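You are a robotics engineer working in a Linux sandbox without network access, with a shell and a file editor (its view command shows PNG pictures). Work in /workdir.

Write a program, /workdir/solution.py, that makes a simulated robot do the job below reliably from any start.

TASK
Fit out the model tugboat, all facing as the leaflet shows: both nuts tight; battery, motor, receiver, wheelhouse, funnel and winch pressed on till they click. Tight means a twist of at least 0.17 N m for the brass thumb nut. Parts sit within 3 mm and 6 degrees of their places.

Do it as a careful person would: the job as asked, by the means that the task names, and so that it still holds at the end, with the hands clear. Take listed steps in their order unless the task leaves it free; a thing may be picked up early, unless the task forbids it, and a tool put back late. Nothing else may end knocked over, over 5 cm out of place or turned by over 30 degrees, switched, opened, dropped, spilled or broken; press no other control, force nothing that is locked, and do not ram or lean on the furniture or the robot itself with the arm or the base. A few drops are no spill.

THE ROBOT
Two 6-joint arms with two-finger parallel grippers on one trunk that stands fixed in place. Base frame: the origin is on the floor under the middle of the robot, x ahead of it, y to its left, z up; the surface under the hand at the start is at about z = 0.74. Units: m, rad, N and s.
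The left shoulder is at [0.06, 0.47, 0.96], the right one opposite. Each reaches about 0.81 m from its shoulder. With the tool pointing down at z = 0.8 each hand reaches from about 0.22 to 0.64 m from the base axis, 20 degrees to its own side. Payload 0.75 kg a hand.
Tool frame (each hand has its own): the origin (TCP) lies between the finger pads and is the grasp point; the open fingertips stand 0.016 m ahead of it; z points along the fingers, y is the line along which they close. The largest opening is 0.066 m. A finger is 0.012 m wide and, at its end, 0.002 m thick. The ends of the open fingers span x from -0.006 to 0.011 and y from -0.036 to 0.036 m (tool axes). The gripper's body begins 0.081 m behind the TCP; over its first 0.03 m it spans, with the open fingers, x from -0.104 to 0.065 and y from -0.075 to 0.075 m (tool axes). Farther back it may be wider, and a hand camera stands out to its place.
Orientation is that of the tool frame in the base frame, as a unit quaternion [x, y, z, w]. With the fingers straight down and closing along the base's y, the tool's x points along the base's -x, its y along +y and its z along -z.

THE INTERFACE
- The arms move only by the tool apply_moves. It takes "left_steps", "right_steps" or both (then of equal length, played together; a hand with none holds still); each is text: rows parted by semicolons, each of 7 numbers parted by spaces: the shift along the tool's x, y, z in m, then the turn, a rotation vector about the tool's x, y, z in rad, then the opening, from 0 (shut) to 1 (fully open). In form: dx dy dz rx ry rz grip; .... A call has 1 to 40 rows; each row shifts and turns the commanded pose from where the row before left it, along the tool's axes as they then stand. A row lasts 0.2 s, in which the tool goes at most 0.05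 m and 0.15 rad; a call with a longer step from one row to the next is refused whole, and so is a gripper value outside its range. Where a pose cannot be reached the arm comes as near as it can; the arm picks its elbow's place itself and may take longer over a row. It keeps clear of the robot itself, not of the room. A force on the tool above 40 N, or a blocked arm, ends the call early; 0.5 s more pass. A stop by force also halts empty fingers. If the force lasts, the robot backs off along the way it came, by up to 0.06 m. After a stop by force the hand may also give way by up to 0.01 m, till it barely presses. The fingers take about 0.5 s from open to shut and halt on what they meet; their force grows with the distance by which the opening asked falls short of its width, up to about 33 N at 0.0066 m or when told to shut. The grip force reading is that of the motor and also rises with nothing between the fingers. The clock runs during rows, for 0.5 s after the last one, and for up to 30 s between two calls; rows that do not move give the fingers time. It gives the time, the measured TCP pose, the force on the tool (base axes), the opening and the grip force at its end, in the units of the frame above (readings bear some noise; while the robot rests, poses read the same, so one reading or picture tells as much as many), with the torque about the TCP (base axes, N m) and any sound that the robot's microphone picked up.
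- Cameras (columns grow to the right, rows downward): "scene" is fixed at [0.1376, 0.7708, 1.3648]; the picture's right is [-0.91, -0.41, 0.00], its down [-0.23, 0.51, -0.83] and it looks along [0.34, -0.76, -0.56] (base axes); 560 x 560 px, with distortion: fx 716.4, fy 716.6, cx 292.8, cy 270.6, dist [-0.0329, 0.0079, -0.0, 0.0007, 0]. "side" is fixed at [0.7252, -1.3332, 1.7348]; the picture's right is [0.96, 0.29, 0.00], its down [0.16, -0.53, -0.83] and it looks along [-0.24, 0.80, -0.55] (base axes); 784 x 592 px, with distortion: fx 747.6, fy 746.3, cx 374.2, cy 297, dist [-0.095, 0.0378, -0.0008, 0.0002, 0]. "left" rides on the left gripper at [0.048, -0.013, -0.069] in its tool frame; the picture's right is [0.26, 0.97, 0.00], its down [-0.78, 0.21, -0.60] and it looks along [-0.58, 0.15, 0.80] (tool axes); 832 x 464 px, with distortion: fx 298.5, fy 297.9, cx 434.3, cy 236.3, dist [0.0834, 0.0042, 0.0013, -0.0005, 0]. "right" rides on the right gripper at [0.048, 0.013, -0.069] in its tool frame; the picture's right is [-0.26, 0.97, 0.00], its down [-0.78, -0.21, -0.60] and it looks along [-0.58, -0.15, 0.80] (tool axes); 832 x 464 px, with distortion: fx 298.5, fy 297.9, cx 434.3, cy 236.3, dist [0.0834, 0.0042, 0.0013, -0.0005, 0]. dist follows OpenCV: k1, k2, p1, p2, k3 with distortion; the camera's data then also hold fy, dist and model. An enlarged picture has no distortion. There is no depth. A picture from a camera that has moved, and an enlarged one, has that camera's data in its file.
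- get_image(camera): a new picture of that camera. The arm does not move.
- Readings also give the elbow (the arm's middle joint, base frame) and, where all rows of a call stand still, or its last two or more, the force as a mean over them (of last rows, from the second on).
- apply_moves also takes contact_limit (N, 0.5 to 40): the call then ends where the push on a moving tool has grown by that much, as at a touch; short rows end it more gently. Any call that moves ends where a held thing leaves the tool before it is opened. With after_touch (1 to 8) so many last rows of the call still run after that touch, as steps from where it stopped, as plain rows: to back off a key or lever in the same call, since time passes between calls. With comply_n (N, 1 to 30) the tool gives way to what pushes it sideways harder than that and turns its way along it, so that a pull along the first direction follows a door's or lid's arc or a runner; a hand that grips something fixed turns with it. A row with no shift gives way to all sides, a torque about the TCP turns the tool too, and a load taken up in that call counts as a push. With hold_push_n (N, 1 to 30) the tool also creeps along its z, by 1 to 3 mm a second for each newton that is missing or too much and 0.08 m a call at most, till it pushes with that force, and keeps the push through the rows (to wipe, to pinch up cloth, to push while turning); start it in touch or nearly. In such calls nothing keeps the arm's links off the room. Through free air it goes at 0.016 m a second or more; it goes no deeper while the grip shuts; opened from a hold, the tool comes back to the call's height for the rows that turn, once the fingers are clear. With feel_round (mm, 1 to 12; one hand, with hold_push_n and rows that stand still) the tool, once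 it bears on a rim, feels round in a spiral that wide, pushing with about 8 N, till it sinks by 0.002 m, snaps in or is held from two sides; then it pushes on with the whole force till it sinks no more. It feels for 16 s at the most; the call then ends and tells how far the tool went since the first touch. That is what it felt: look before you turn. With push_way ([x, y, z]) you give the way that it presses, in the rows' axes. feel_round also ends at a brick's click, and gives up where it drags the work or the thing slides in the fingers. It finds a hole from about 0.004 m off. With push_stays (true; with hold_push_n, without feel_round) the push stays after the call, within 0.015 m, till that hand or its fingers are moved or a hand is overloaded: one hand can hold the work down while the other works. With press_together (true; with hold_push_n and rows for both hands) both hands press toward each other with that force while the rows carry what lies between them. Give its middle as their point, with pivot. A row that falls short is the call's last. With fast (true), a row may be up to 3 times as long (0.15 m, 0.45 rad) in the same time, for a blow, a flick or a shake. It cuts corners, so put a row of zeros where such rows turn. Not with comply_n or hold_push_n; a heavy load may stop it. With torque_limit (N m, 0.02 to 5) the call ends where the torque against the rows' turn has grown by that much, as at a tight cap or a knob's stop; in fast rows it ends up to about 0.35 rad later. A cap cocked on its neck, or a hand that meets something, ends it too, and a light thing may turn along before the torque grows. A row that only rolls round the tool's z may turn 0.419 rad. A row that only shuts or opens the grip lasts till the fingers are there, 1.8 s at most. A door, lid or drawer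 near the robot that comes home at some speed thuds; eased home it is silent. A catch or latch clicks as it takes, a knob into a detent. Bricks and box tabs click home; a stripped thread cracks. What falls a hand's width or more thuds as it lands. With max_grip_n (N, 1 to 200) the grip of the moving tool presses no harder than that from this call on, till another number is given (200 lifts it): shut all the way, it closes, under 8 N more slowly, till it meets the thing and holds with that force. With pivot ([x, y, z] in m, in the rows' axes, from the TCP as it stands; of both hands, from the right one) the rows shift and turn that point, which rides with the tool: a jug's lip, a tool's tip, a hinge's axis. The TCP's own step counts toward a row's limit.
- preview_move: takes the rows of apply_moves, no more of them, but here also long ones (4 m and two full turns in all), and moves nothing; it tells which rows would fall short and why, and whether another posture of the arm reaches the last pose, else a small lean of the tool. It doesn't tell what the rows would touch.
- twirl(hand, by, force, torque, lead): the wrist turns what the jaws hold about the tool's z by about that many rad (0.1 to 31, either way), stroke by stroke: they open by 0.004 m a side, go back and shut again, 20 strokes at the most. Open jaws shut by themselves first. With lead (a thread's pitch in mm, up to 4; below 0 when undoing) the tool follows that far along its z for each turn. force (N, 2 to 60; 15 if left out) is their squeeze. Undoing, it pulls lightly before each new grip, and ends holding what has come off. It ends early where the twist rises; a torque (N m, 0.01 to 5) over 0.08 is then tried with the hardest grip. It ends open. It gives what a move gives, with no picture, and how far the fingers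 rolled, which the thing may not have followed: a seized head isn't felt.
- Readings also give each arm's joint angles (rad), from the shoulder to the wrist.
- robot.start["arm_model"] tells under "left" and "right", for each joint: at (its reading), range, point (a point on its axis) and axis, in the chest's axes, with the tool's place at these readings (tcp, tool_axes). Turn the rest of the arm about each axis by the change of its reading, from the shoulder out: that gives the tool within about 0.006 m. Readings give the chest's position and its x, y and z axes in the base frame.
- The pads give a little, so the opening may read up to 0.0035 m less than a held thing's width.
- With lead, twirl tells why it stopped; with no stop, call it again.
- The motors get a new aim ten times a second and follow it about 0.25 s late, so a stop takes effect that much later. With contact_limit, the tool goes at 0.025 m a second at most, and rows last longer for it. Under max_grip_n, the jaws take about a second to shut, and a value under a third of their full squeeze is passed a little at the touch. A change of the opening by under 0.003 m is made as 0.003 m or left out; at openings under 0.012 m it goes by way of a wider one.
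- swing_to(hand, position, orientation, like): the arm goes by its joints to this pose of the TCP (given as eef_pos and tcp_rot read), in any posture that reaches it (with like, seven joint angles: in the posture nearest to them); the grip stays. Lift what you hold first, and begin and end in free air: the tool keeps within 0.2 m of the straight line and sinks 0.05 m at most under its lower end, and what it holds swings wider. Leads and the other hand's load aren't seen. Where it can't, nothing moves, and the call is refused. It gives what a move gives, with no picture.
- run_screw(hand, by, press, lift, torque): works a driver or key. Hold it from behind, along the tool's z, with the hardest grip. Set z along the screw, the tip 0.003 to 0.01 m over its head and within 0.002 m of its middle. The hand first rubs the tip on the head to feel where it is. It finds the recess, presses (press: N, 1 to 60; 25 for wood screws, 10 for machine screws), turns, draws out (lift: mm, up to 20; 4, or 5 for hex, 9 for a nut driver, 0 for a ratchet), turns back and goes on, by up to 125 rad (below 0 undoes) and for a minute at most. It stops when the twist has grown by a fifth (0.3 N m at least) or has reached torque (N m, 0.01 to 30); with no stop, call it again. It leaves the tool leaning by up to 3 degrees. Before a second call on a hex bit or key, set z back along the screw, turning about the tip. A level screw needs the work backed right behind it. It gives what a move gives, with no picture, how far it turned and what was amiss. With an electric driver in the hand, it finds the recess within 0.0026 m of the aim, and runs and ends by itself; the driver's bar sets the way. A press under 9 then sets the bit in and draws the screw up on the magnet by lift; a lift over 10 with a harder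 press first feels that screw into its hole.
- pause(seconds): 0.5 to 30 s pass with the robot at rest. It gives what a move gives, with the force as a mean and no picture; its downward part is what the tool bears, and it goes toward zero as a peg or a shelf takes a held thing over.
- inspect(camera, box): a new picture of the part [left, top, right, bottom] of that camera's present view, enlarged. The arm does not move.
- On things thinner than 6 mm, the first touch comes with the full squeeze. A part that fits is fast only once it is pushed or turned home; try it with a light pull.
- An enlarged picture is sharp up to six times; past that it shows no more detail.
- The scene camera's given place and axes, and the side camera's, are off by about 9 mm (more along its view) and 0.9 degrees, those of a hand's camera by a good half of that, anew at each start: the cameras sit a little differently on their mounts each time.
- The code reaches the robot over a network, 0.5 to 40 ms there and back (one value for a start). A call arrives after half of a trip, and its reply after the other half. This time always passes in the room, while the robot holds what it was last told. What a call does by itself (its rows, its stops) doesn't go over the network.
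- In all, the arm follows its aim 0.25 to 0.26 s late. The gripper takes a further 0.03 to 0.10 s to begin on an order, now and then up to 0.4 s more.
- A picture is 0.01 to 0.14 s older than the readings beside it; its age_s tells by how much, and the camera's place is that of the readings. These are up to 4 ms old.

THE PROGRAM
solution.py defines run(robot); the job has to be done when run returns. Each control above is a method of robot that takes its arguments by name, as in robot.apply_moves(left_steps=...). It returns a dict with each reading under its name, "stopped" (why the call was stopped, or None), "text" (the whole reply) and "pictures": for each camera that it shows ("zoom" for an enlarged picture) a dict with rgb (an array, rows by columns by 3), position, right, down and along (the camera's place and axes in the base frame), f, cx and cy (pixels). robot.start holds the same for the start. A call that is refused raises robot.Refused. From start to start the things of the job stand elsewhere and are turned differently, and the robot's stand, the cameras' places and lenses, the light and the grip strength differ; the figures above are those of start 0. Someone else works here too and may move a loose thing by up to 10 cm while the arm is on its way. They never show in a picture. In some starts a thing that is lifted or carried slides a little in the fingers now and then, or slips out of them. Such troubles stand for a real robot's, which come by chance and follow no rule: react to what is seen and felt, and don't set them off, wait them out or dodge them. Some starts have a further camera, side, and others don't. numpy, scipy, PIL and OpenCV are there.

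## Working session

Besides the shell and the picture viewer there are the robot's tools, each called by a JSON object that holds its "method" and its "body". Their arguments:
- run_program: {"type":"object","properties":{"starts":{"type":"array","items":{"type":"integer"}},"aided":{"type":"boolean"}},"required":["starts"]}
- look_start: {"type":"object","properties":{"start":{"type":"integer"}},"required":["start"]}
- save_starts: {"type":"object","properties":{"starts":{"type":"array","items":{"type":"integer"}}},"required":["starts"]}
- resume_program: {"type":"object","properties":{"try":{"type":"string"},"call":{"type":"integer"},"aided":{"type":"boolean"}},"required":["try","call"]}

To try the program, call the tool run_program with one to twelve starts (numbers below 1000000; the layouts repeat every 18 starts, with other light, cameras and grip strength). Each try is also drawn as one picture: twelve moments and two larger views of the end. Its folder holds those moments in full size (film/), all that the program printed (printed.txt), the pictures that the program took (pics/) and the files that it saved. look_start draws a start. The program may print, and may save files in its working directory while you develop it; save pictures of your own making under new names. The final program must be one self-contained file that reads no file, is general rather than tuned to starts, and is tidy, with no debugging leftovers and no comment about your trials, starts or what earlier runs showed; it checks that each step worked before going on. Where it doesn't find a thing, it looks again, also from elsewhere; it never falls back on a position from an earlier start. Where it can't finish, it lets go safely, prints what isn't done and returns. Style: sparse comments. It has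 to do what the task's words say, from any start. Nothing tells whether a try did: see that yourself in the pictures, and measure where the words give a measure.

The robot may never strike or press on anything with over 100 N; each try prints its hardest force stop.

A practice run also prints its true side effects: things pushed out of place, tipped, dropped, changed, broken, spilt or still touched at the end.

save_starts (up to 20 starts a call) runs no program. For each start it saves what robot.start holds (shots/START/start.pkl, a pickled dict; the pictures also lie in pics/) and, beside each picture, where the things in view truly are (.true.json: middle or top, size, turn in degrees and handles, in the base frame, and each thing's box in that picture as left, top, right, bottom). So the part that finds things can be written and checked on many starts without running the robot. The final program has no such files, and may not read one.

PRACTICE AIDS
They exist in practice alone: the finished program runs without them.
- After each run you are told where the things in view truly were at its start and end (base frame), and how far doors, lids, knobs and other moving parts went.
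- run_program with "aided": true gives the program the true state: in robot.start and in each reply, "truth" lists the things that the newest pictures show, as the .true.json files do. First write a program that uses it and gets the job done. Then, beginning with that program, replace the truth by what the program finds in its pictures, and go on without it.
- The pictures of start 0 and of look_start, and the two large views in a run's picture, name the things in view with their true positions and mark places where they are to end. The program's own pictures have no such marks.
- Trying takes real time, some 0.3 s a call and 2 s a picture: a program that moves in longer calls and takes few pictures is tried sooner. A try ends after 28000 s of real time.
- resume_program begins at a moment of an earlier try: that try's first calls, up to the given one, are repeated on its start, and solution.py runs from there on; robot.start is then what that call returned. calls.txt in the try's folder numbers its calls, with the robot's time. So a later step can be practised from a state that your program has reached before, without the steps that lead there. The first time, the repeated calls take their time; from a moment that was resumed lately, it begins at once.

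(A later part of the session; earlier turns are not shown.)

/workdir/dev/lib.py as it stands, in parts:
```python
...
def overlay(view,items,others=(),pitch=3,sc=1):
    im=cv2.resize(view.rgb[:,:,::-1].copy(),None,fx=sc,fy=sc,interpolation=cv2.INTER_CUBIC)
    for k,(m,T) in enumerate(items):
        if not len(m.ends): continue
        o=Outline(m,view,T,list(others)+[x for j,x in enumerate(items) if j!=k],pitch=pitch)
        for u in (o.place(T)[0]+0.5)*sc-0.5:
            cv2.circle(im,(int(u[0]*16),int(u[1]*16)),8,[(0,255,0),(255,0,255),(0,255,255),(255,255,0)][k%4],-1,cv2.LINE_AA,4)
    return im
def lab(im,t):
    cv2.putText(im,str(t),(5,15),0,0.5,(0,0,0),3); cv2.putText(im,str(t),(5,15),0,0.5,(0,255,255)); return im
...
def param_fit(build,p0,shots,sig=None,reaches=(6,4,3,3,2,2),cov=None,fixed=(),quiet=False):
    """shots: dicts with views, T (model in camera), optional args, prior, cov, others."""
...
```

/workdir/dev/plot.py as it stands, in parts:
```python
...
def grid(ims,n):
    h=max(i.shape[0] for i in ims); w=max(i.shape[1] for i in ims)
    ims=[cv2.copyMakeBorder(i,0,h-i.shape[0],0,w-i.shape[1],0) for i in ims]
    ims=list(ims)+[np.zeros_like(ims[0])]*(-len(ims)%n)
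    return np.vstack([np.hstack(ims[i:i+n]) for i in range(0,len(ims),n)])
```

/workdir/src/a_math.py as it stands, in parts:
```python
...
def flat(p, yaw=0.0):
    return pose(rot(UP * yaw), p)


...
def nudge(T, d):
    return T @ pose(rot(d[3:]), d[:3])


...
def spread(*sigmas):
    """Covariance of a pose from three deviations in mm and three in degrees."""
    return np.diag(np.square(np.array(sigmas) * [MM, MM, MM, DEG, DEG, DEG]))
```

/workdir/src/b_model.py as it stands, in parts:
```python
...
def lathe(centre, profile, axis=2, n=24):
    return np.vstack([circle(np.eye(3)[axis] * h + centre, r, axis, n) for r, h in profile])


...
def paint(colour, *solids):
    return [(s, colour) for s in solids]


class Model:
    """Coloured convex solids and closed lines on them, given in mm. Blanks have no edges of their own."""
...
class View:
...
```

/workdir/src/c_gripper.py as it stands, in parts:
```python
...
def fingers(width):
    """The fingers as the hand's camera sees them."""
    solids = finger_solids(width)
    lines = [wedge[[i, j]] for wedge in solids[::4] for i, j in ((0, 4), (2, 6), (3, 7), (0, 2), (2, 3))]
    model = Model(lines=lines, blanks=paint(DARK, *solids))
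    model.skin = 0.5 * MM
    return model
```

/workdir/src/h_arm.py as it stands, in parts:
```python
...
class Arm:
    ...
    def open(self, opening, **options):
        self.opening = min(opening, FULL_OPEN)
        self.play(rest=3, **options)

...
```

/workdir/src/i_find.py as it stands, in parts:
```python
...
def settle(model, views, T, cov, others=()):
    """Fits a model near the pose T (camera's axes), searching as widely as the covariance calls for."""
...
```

View /workdir/v/a.png

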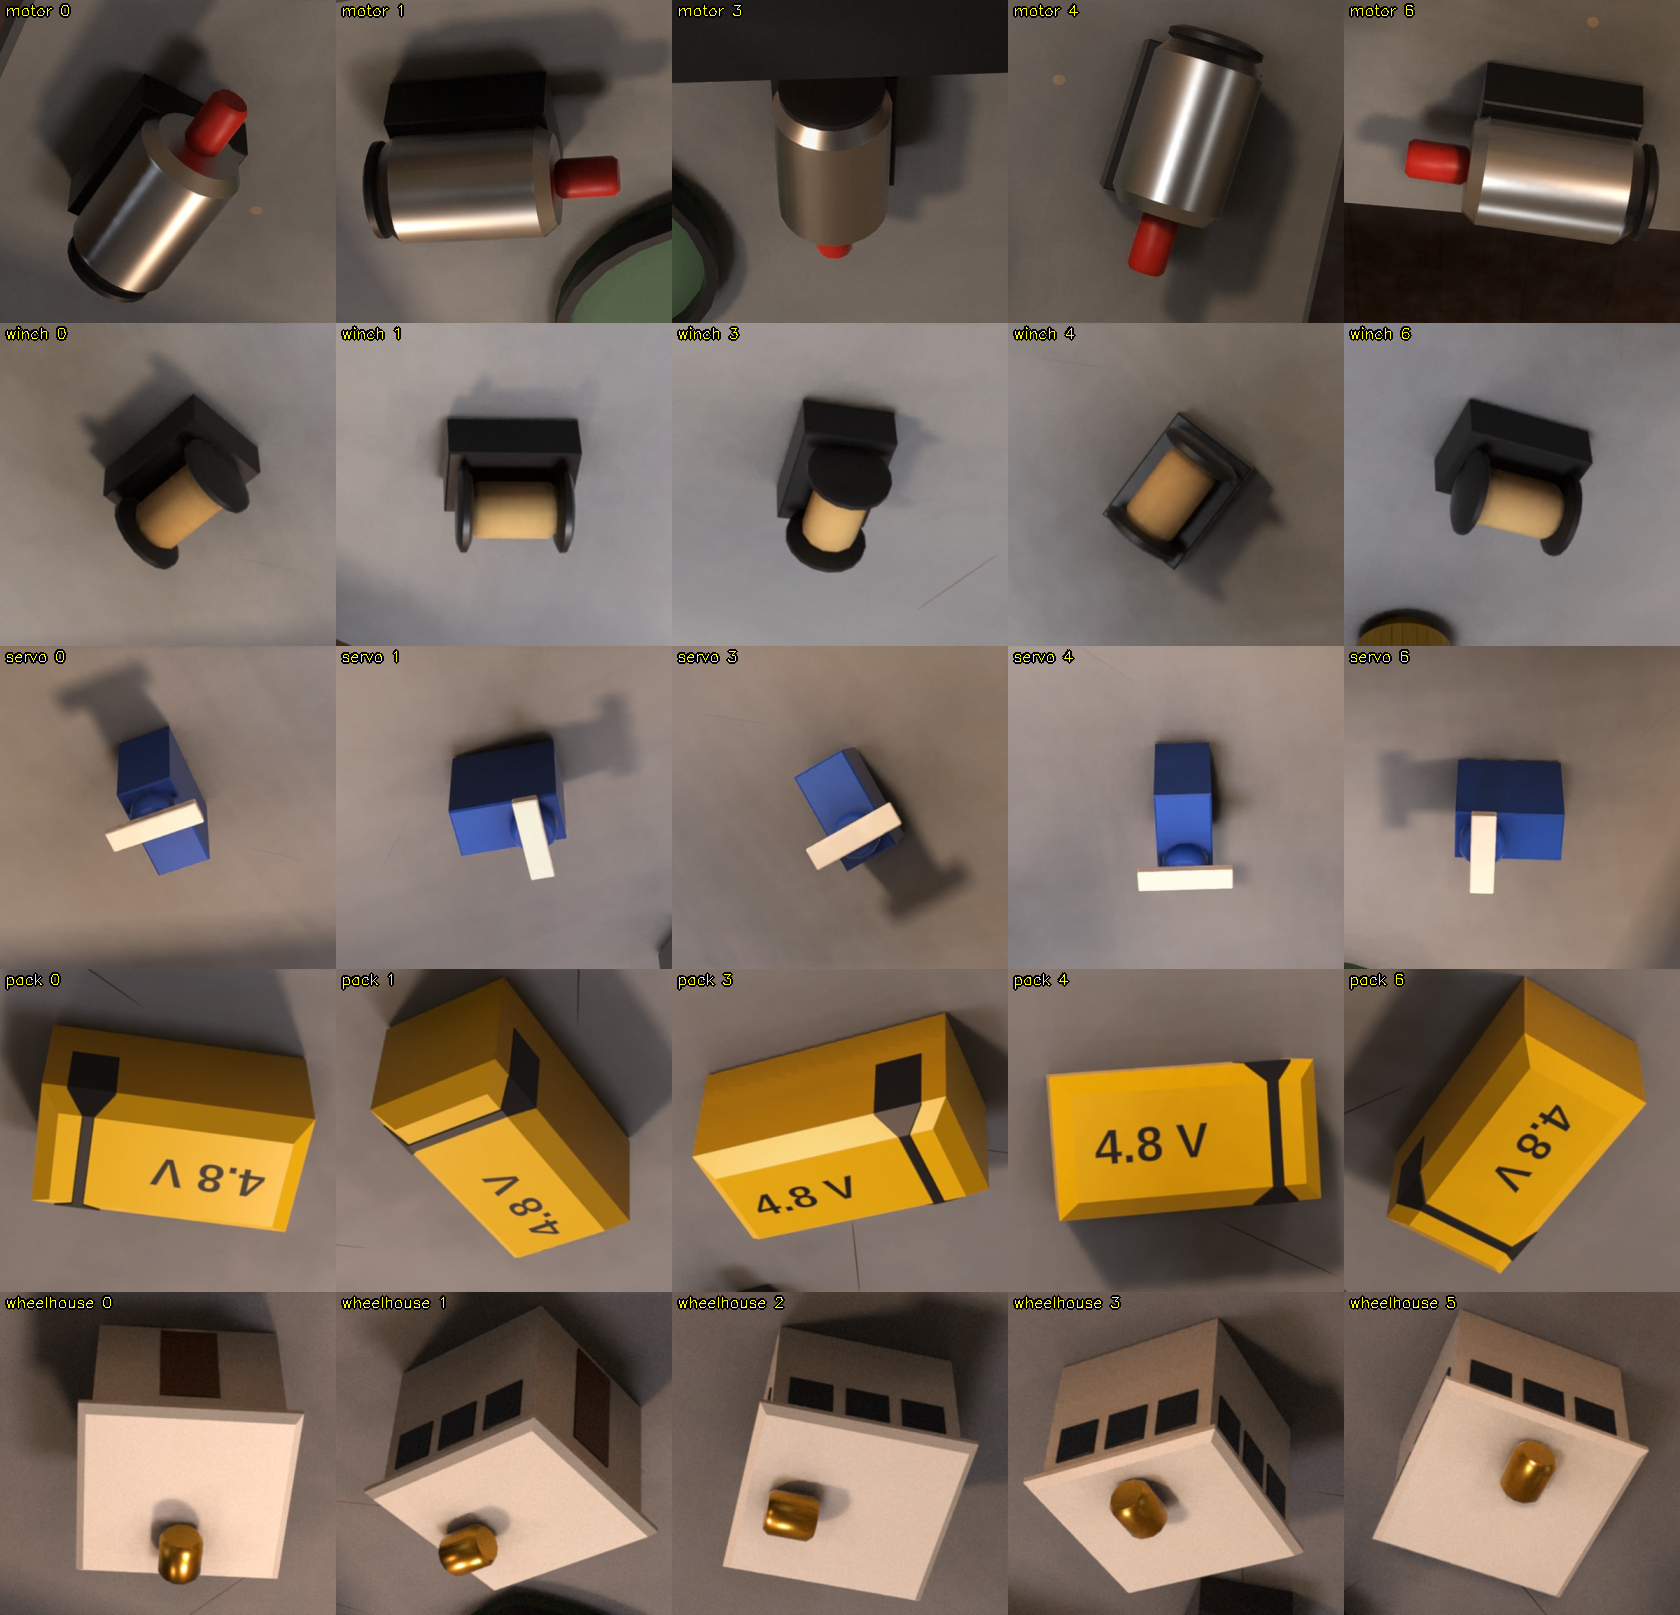

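View /workdir/v/b.png

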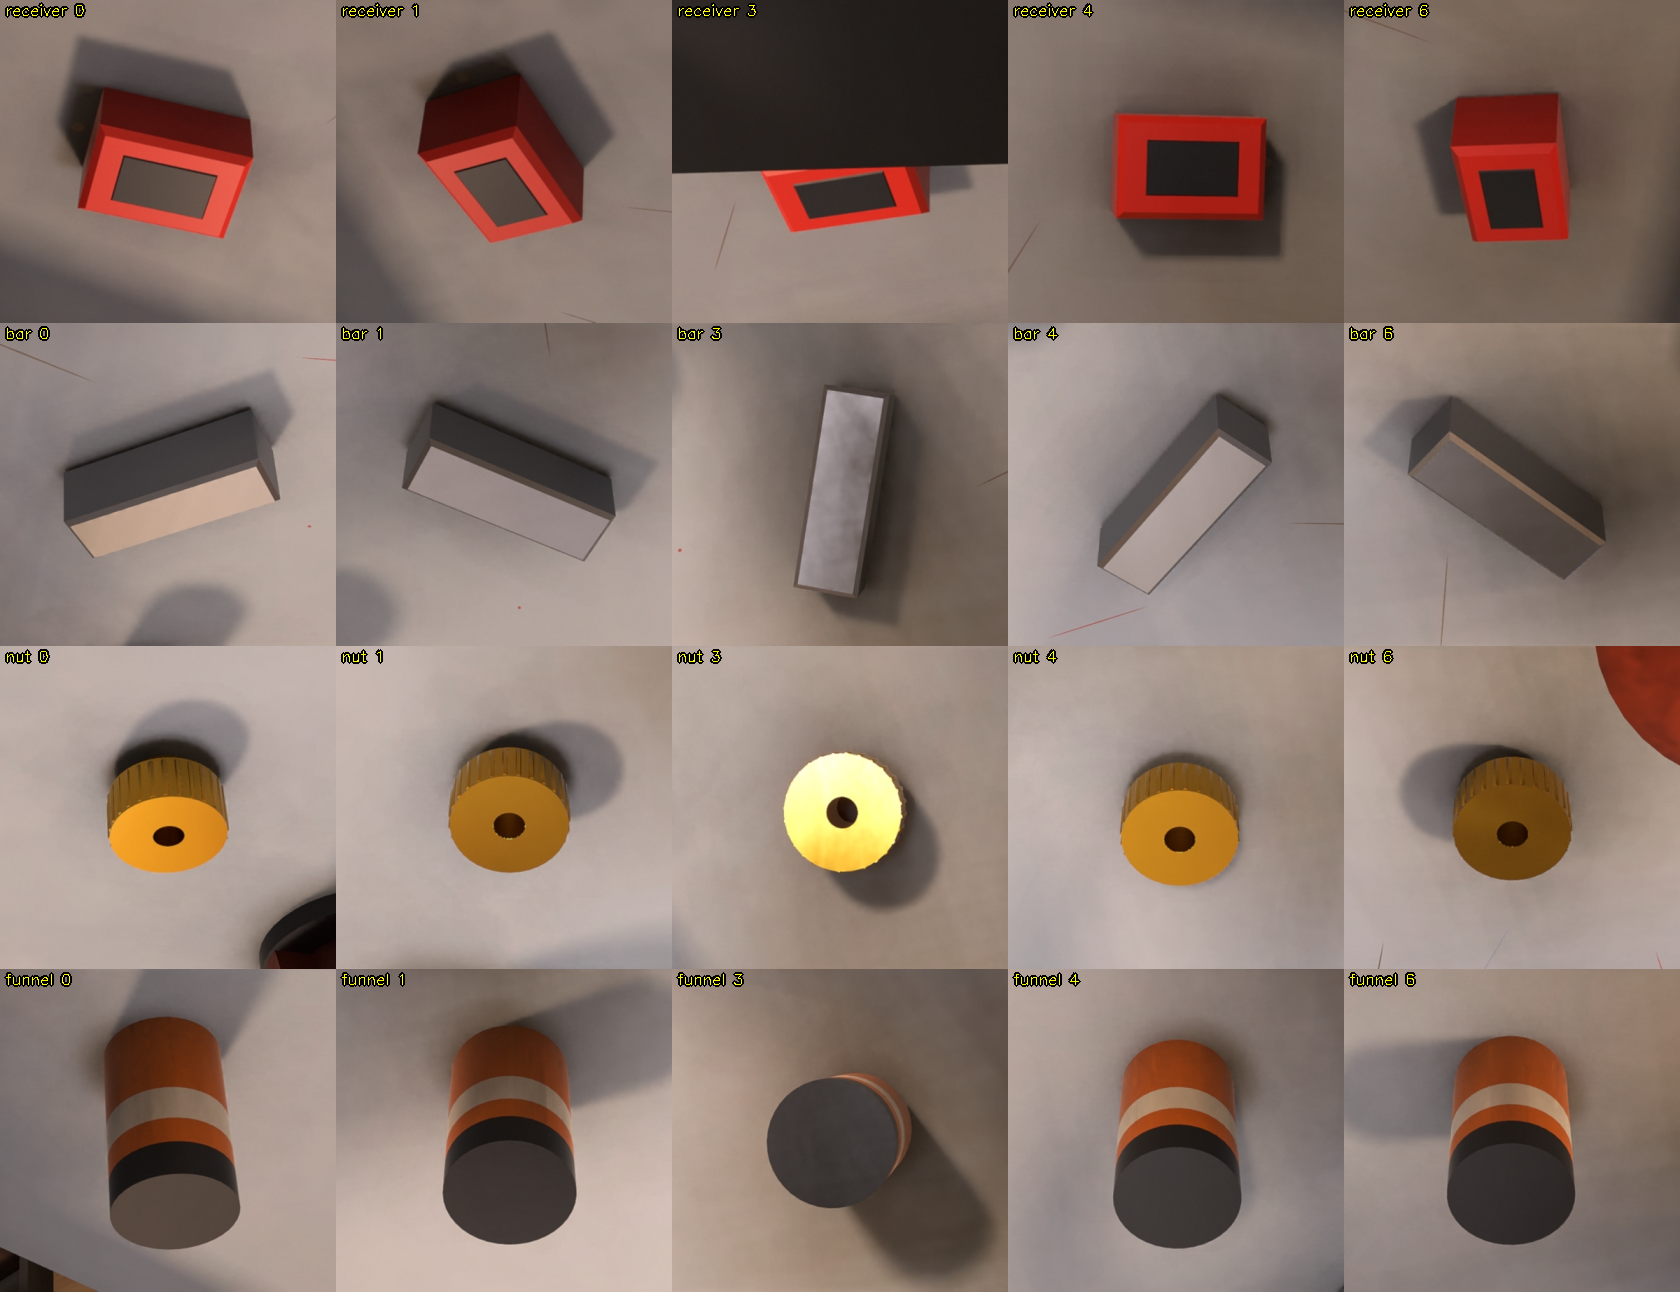

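```bash
cd /workdir && cat > dev/partfit.py <<'E'
from lib import *
def block(x0,x1,w,z0,z1,b):
    return np.vstack([box(x0,x1,-w,w,z0,z1-b),box(x0+b,x1-b,b-w,w-b,z1,z1)[::2]])
def roller(c,r,a,b,bev,axis,n=24):
    return lathe(c,[(r-bev,a),(r,a+bev),(r,b-bev),(r-bev,b)],axis,n)
G=lambda p:type('P',(),p)
def motor(p):
    g=G(p); c=(0,0,g.z)
    return paint(BLACK,block(-g.l,g.l,g.w,0,g.h,g.b),roller(c,g.cr,g.c0,g.c1,g.cb,0))+paint(STEEL,roller(c,g.r,g.x0,g.x1,g.rb,0))+paint(RED,roller(c,g.sr,g.x1,g.s1,g.sb,0,12)),[]
def winch(p):
    g=G(p); c=(0,0,g.z)
    return paint(BLACK,block(-g.l,g.l,g.w,0,g.h,g.b),roller(c,g.r,g.y0,g.y1,g.rb,1),roller(c,g.r,-g.y1,-g.y0,g.rb,1))+paint(ROPE,lathe(c,[(g.dr,-g.y0),(g.dr,g.y0)],1)),[]
def servo(p):
    g=G(p)
    return paint(BLUE,box(-g.l,g.l,-g.w,g.w,0,g.h),peg(g.x,0,g.r,g.h,g.bh,g.b))+paint(WHITE,box(g.x-g.hl,g.x+g.hl,-g.hw,g.hw,g.h0,g.h1)),[]
def pack(p):
    g=G(p); band=np.vstack([box(g.x0,g.x1,-g.w-.15,g.w+.15,g.z0,g.h+.15-g.b),box(g.x0+g.b,g.x1-g.b,g.b-g.w-.15,g.w+.15-g.b,g.h+.15,g.h+.15)[::2]])
    return paint(YELLOW,block(-g.l,g.l,g.w,0,g.h,g.b))+paint(BLACK,band),[]
def wheelhouse(p):
    g=G(p); S=paint(WHITE,box(-g.l,g.l,-g.w,g.w,0,g.h),block(-g.rl,g.rl,g.rw,g.h,g.top,g.b))+paint(BRASS,roller((0,0,g.z),g.r,g.x0,g.x1,g.lb,0,12))
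    for k in(-1,0,1):
        S+=paint(DARK,box(-g.l-.3,1-g.l,k*g.ws-g.ww,k*g.ws+g.ww,g.w0,g.w1),*[box(k*g.ws2-g.ww2,k*g.ws2+g.ww2,s*(g.w-1),s*(g.w+.3),g.w0,g.w1) for s in(-1,1)])
    return S+paint((80,45,28),box(g.l-1,g.l+.3,-g.dw,g.dw,g.d0,g.d1)),[]
def receiver(p):
    g=G(p); return paint(RED,block(-g.l,g.l,g.w,0,g.h,g.b))+paint(BLACK,box(-g.ll,g.ll,-g.lw,g.lw,g.h-1,g.top)),[]
def bar(p):
    g=G(p); return paint(LEAD,block(-g.l,g.l,g.w,0,g.h,g.b)),[]
def nut(p):
    g=G(p); return paint(BRASS,lathe((0,0,0),[(g.r,g.z0),(g.r,g.h)],n=32),lathe((0,0,0),[(g.br,0),(g.br,g.z0)]))+paint(DARK,lathe((0,0,0),[(g.hr,g.h-1),(g.hr,g.h+.02)])),[]
def funnel(p):
    g=G(p); z=[0,g.a,g.b,g.c,g.h]
    return [(lathe((0,0,0),[(g.r,a),(g.r,b)],n=32),c) for a,b,c in zip(z,z[1:],(ORANGE,WHITE,ORANGE,BLACK))],[]
P=dict(motor=dict(l=16,w=12.5,h=11,b=.6,z=20,r=11,x0=-18,x1=18,rb=2.4,cr=9.3,c0=-20.5,c1=-17.5,cb=.8,sr=4,s1=29,sb=.8),
 winch=dict(l=10,w=14,h=10,b=.6,z=17.5,r=8.5,y0=9,y1=12,rb=.7,dr=6),
 servo=dict(l=11.5,w=6,h=22,x=5.5,r=5.3,bh=26,b=1,hl=2.4,hw=10,h0=27,h1=29),
 pack=dict(l=28,w=15,h=29,b=3.8,x0=14.3,x1=24,z0=8),
 wheelhouse=dict(l=20,w=20,h=32,rl=21.5,rw=21.5,top=35,b=1.3,z=39,r=4.2,x0=-16,x1=-6,lb=1,ws=12,ww=4.6,ws2=12,ww2=4.6,w0=19,w1=28,dw=6.5,d0=2,d1=26),
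 receiver=dict(l=11,w=16,h=15.6,b=1.6,ll=6,lw=10,top=16),bar=dict(l=22,w=7,h=16,b=1),nut=dict(r=12.3,z0=4,h=16,br=7,hr=3.2),funnel=dict(r=13,a=18,b=25,c=33,h=42))
if __name__=='__main__':
  data=pickle.load(open('v/parts.pkl','rb')); F=fingers(.066); ims=[]; res={}
  for n,p in P.items():
    build=globals()[n]; shots=[dict(s,views=[View(s['pic'])],others=[(F,s['X'])]) for s in data[n]]; T={}
    for rnd in range(3):
        m=Model(*build(p))
        for k in set(s['k'] for s in shots):
            ss=[s for s in shots if s['k']==k]; cand=[]
            for T0 in ([T[k]] if rnd else [ss[0]['T0']@flat((-.004*(n=='motor'),0,0),a) for a in(0,np.pi)]):
                c=spread(3,3,.5,.2,.2,1.5) if not rnd else spread(.7,.7,.5,.2,.2,.5)
                fs=[settle(m,s['views'],inv(s['cam'])@T0,c,s['others']) for s in ss]
                d=np.median([gap(T0,s['cam']@f.T) for s,f in zip(ss,fs)],0); d[2:5]=0
                cand.append((np.mean([f.support for f in fs]),nudge(T0,d)))
            if not rnd: print(n,k,'flip support',[round(c[0],2) for c in cand])
            T[k]=max(cand,key=lambda c:c[0])[1]
        for s in shots: s['T']=s['prior']=inv(s['cam'])@T[s['k']]
        p=param_fit(build,p,shots,reaches=(16,12,8,6,4,3) if rnd<2 else (6,4,3),cov=spread(.5,.5,.5,.15,.15,.2),quiet=rnd<2)
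    res[n]=p; m=Model(*build(p))
    for i in(0,1,5): ims.append(lab(cv2.resize(overlay(shots[i]['views'][0],[(m,shots[i]['T'])],pitch=5)[:,176:-176],None,fx=.58,fy=.58,interpolation=cv2.INTER_AREA),n))
  pickle.dump(res,open('v/partp.pkl','wb')); cv2.imwrite('v/a.png',grid(ims,6))
E
time python3 dev/partfit.py
```

```text
motor 16 flip support [np.float64(0.34), np.float64(0.27)]
motor 13 flip support [np.float64(0.32), np.float64(0.27)]
support 0.375 l=16.98, w=12.96, h=11.28, b=-0.01, z=18.88, r=12.03, x0=-17.99, x1=17.98, rb=2.94, cr=10.49, c0=-18.99, c1=-18.98, cb=0.00, sr=4.08, s1=30.97, sb=0.72
winch 16 flip support [np.float64(0.4), np.float64(0.4)]
winch 13 flip support [np.float64(0.4), np.float64(0.4)]
support 0.447 l=10.01, w=14.03, h=9.31, b=-0.01, z=16.80, r=8.96, y0=9.91, y1=11.16, rb=0.00, dr=6.02
servo 16 flip support [np.float64(0.54), np.float64(0.34)]
servo 9 flip support [np.float64(0.59), np.float64(0.37)]
servo 13 flip support [np.float64(0.6), np.float64(0.34)]
support 0.519 l=11.55, w=6.03, h=21.56, x=5.55, r=4.62, bh=26.88, b=0.65, hl=2.57, hw=10.06, h0=27.14, h1=28.78
pack 16 flip support [np.float64(0.51), np.float64(0.48)]
pack 9 flip support [np.float64(0.47), np.float64(0.45)]
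support 0.528 l=27.98, w=15.03, h=28.12, b=4.00, x0=12.78, x1=23.21, z0=10.37
wheelhouse 13 flip support [np.float64(0.45), np.float64(0.4)]
support 0.554 l=19.03, w=18.97, h=32.27, rl=21.62, rw=21.62, top=35.07, b=1.54, z=39.18, r=4.29, x0=-15.69, x1=-6.14, lb=0.56, ws=11.46, ww=4.49, ws2=11.52, ww2=4.52, w0=19.29, w1=28.63, dw=6.11, d0=1.65, d1=26.28
receiver 9 flip support [np.float64(0.59), np.float64(0.59)]
support 0.621 l=10.97, w=15.96, h=15.60, b=1.48, ll=5.85, lw=9.83, top=15.67
bar 16 flip support [np.float64(0.63), np.float64(0.63)]
bar 9 flip support [np.float64(0.74), np.float64(0.74)]
bar 13 flip support [np.float64(0.7), np.float64(0.7)]
support 0.497 l=22.05, w=7.05, h=15.93, b=1.02
nut 16 flip support [np.float64(0.41), np.float64(0.4)]
nut 9 flip support [np.float64(0.48), np.float64(0.48)]
nut 13 flip support [np.float64(0.47), np.float64(0.47)]
support 0.324 r=12.54, z0=0.27, h=15.75, br=7.00(1.5), hr=3.30
funnel 16 flip support [np.float64(0.43), np.float64(0.43)]
funnel 9 flip support [np.float64(0.43), np.float64(0.43)]
support 0.640 r=12.98, a=19.87, b=28.13, c=34.16, h=42.06
real	0m45.643s
user	0m47.143s
sys	0m0.520s
```

View /workdir/v/a.png

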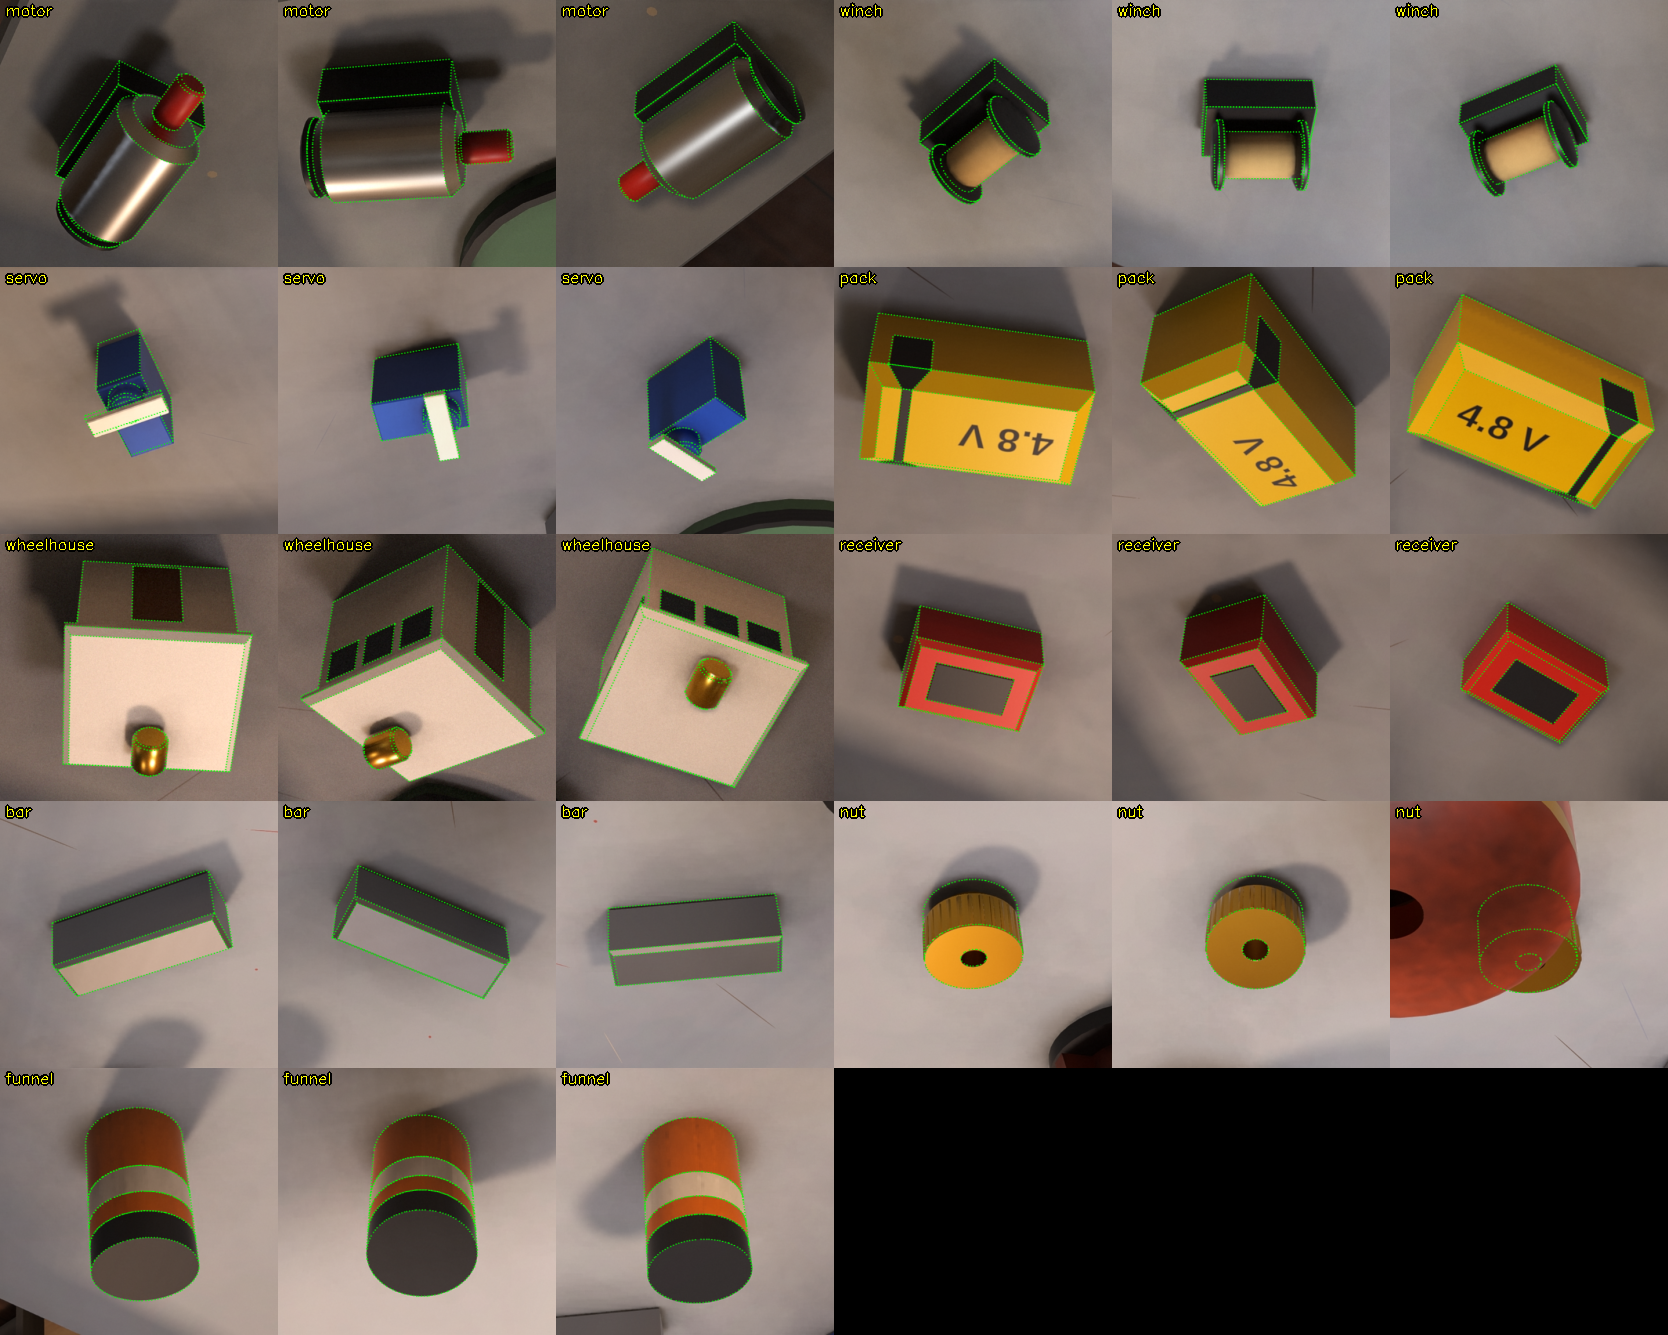

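```bash
cd /workdir && ls -la . src dev v | head -120 && wc -l src/*.py dev/*.py
```

```text
.:
total 64
drwxr-xr-x  9 agent agent 4096 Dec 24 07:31 .
drwxr-xr-x 22 root  root  4096 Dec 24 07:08 ..
-rw-r--r--  1 agent agent  862 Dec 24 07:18 a1.py
-rw-r--r--  1 agent agent  589 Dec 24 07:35 a2.py
-rw-r--r--  1 agent agent 3291 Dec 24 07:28 a3.py
-rw-r--r--  1 agent agent  507 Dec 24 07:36 a4.py
drwxr-xr-x  3 agent agent 4096 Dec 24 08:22 dev
-rw-r--r--  1 agent agent  939 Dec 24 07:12 leaf.py
drwxr-xr-x  2 agent agent 4096 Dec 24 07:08 pics
drwxr-xr-x 14 agent agent 4096 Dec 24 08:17 runs
drwxr-xr-x 20 agent agent 4096 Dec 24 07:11 shots
-rw-r--r--  1 agent agent 2434 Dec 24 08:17 solution.py
drwxr-xr-x  2 agent agent 4096 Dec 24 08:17 src
drwxr-xr-x  3 agent agent 4096 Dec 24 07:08 start0
-rw-r--r--  1 agent agent  882 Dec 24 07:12 tab.py
drwxr-xr-x  2 agent agent 4096 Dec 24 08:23 v

dev:
total 72
drwxr-xr-x 3 agent agent 4096 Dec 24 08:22 .
drwxr-xr-x 9 agent agent 4096 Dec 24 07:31 ..
drwxr-xr-x 2 agent agent 4096 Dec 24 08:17 __pycache__
-rw-r--r-- 1 agent agent 1927 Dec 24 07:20 cap.py
-rw-r--r-- 1 agent agent 4039 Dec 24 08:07 deckfit.py
-rw-r--r-- 1 agent agent 2415 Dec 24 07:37 fingerfit.py
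-rw-r--r-- 1 agent agent 1267 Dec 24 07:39 hf2.py
-rw-r--r-- 1 agent agent 3714 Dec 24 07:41 hullfit.py
-rw-r--r-- 1 agent agent 2084 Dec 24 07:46 kfit.py
-rw-r--r-- 1 agent agent 1922 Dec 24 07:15 kin.py
-rw-r--r-- 1 agent agent 3234 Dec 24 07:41 lib.py
-rw-r--r-- 1 agent agent 4120 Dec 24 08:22 partfit.py
-rw-r--r-- 1 agent agent 1666 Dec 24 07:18 plot.py
-rw-r--r-- 1 agent agent 1678 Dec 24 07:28 sfm.py
-rw-r--r-- 1 agent agent  581 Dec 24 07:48 t1.py
-rw-r--r-- 1 agent agent 3173 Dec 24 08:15 t2.py
-rw-r--r-- 1 agent agent  914 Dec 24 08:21 t3.py

src:
total 64
drwxr-xr-x 2 agent agent  4096 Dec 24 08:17 .
drwxr-xr-x 9 agent agent  4096 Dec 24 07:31 ..
-rw-r--r-- 1 agent agent  1647 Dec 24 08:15 a_math.py
-rw-r--r-- 1 agent agent 15349 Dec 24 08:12 b_model.py
-rw-r--r-- 1 agent agent  1064 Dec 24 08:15 c_gripper.py
-rw-r--r-- 1 agent agent  4326 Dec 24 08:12 d_chain.py
-rw-r--r-- 1 agent agent  3257 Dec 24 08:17 e_calib.py
-rw-r--r-- 1 agent agent  3784 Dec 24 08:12 f_boat.py
-rw-r--r-- 1 agent agent  4130 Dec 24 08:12 h_arm.py
-rw-r--r-- 1 agent agent  4669 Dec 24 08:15 i_find.py

v:
total 176064
drwxr-xr-x 2 agent agent      4096 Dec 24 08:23 .
drwxr-xr-x 9 agent agent      4096 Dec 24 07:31 ..
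-rw-r--r-- 1 agent agent      1580 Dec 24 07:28 Ts.pkl
-rw-r--r-- 1 agent agent   2153274 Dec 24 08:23 a.png
-rw-r--r-- 1 agent agent   1899759 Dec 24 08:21 b.png
-rw-r--r-- 1 agent agent      3677 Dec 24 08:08 boat.pkl
-rw-r--r-- 1 agent agent      6459 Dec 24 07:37 finger.pkl
-rw-r--r-- 1 agent agent      3468 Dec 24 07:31 hull.pkl
-rw-r--r-- 1 agent agent      5039 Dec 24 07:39 hull2.pkl
-rw-r--r-- 1 agent agent      5292 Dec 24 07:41 hull3.pkl
-rw-r--r-- 1 agent agent   2841064 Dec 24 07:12 leaf.png
-rw-r--r-- 1 agent agent   4410095 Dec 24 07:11 m0.png
-rw-r--r-- 1 agent agent   4277412 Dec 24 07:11 m1.png
-rw-r--r-- 1 agent agent      2149 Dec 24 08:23 partp.pkl
-rw-r--r-- 1 agent agent 164649937 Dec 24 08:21 parts.pkl
   82 src/a_math.py
  308 src/b_model.py
   29 src/c_gripper.py
   93 src/d_chain.py
   88 src/e_calib.py
   71 src/f_boat.py
   98 src/h_arm.py
  102 src/i_find.py
   42 dev/cap.py
   54 dev/deckfit.py
   38 dev/fingerfit.py
   18 dev/hf2.py
   52 dev/hullfit.py
   40 dev/kfit.py
   45 dev/kin.py
   50 dev/lib.py
   58 dev/partfit.py
   25 dev/plot.py
   30 dev/sfm.py
    8 dev/t1.py
   48 dev/t2.py
   11 dev/t3.py
 1390 total
```

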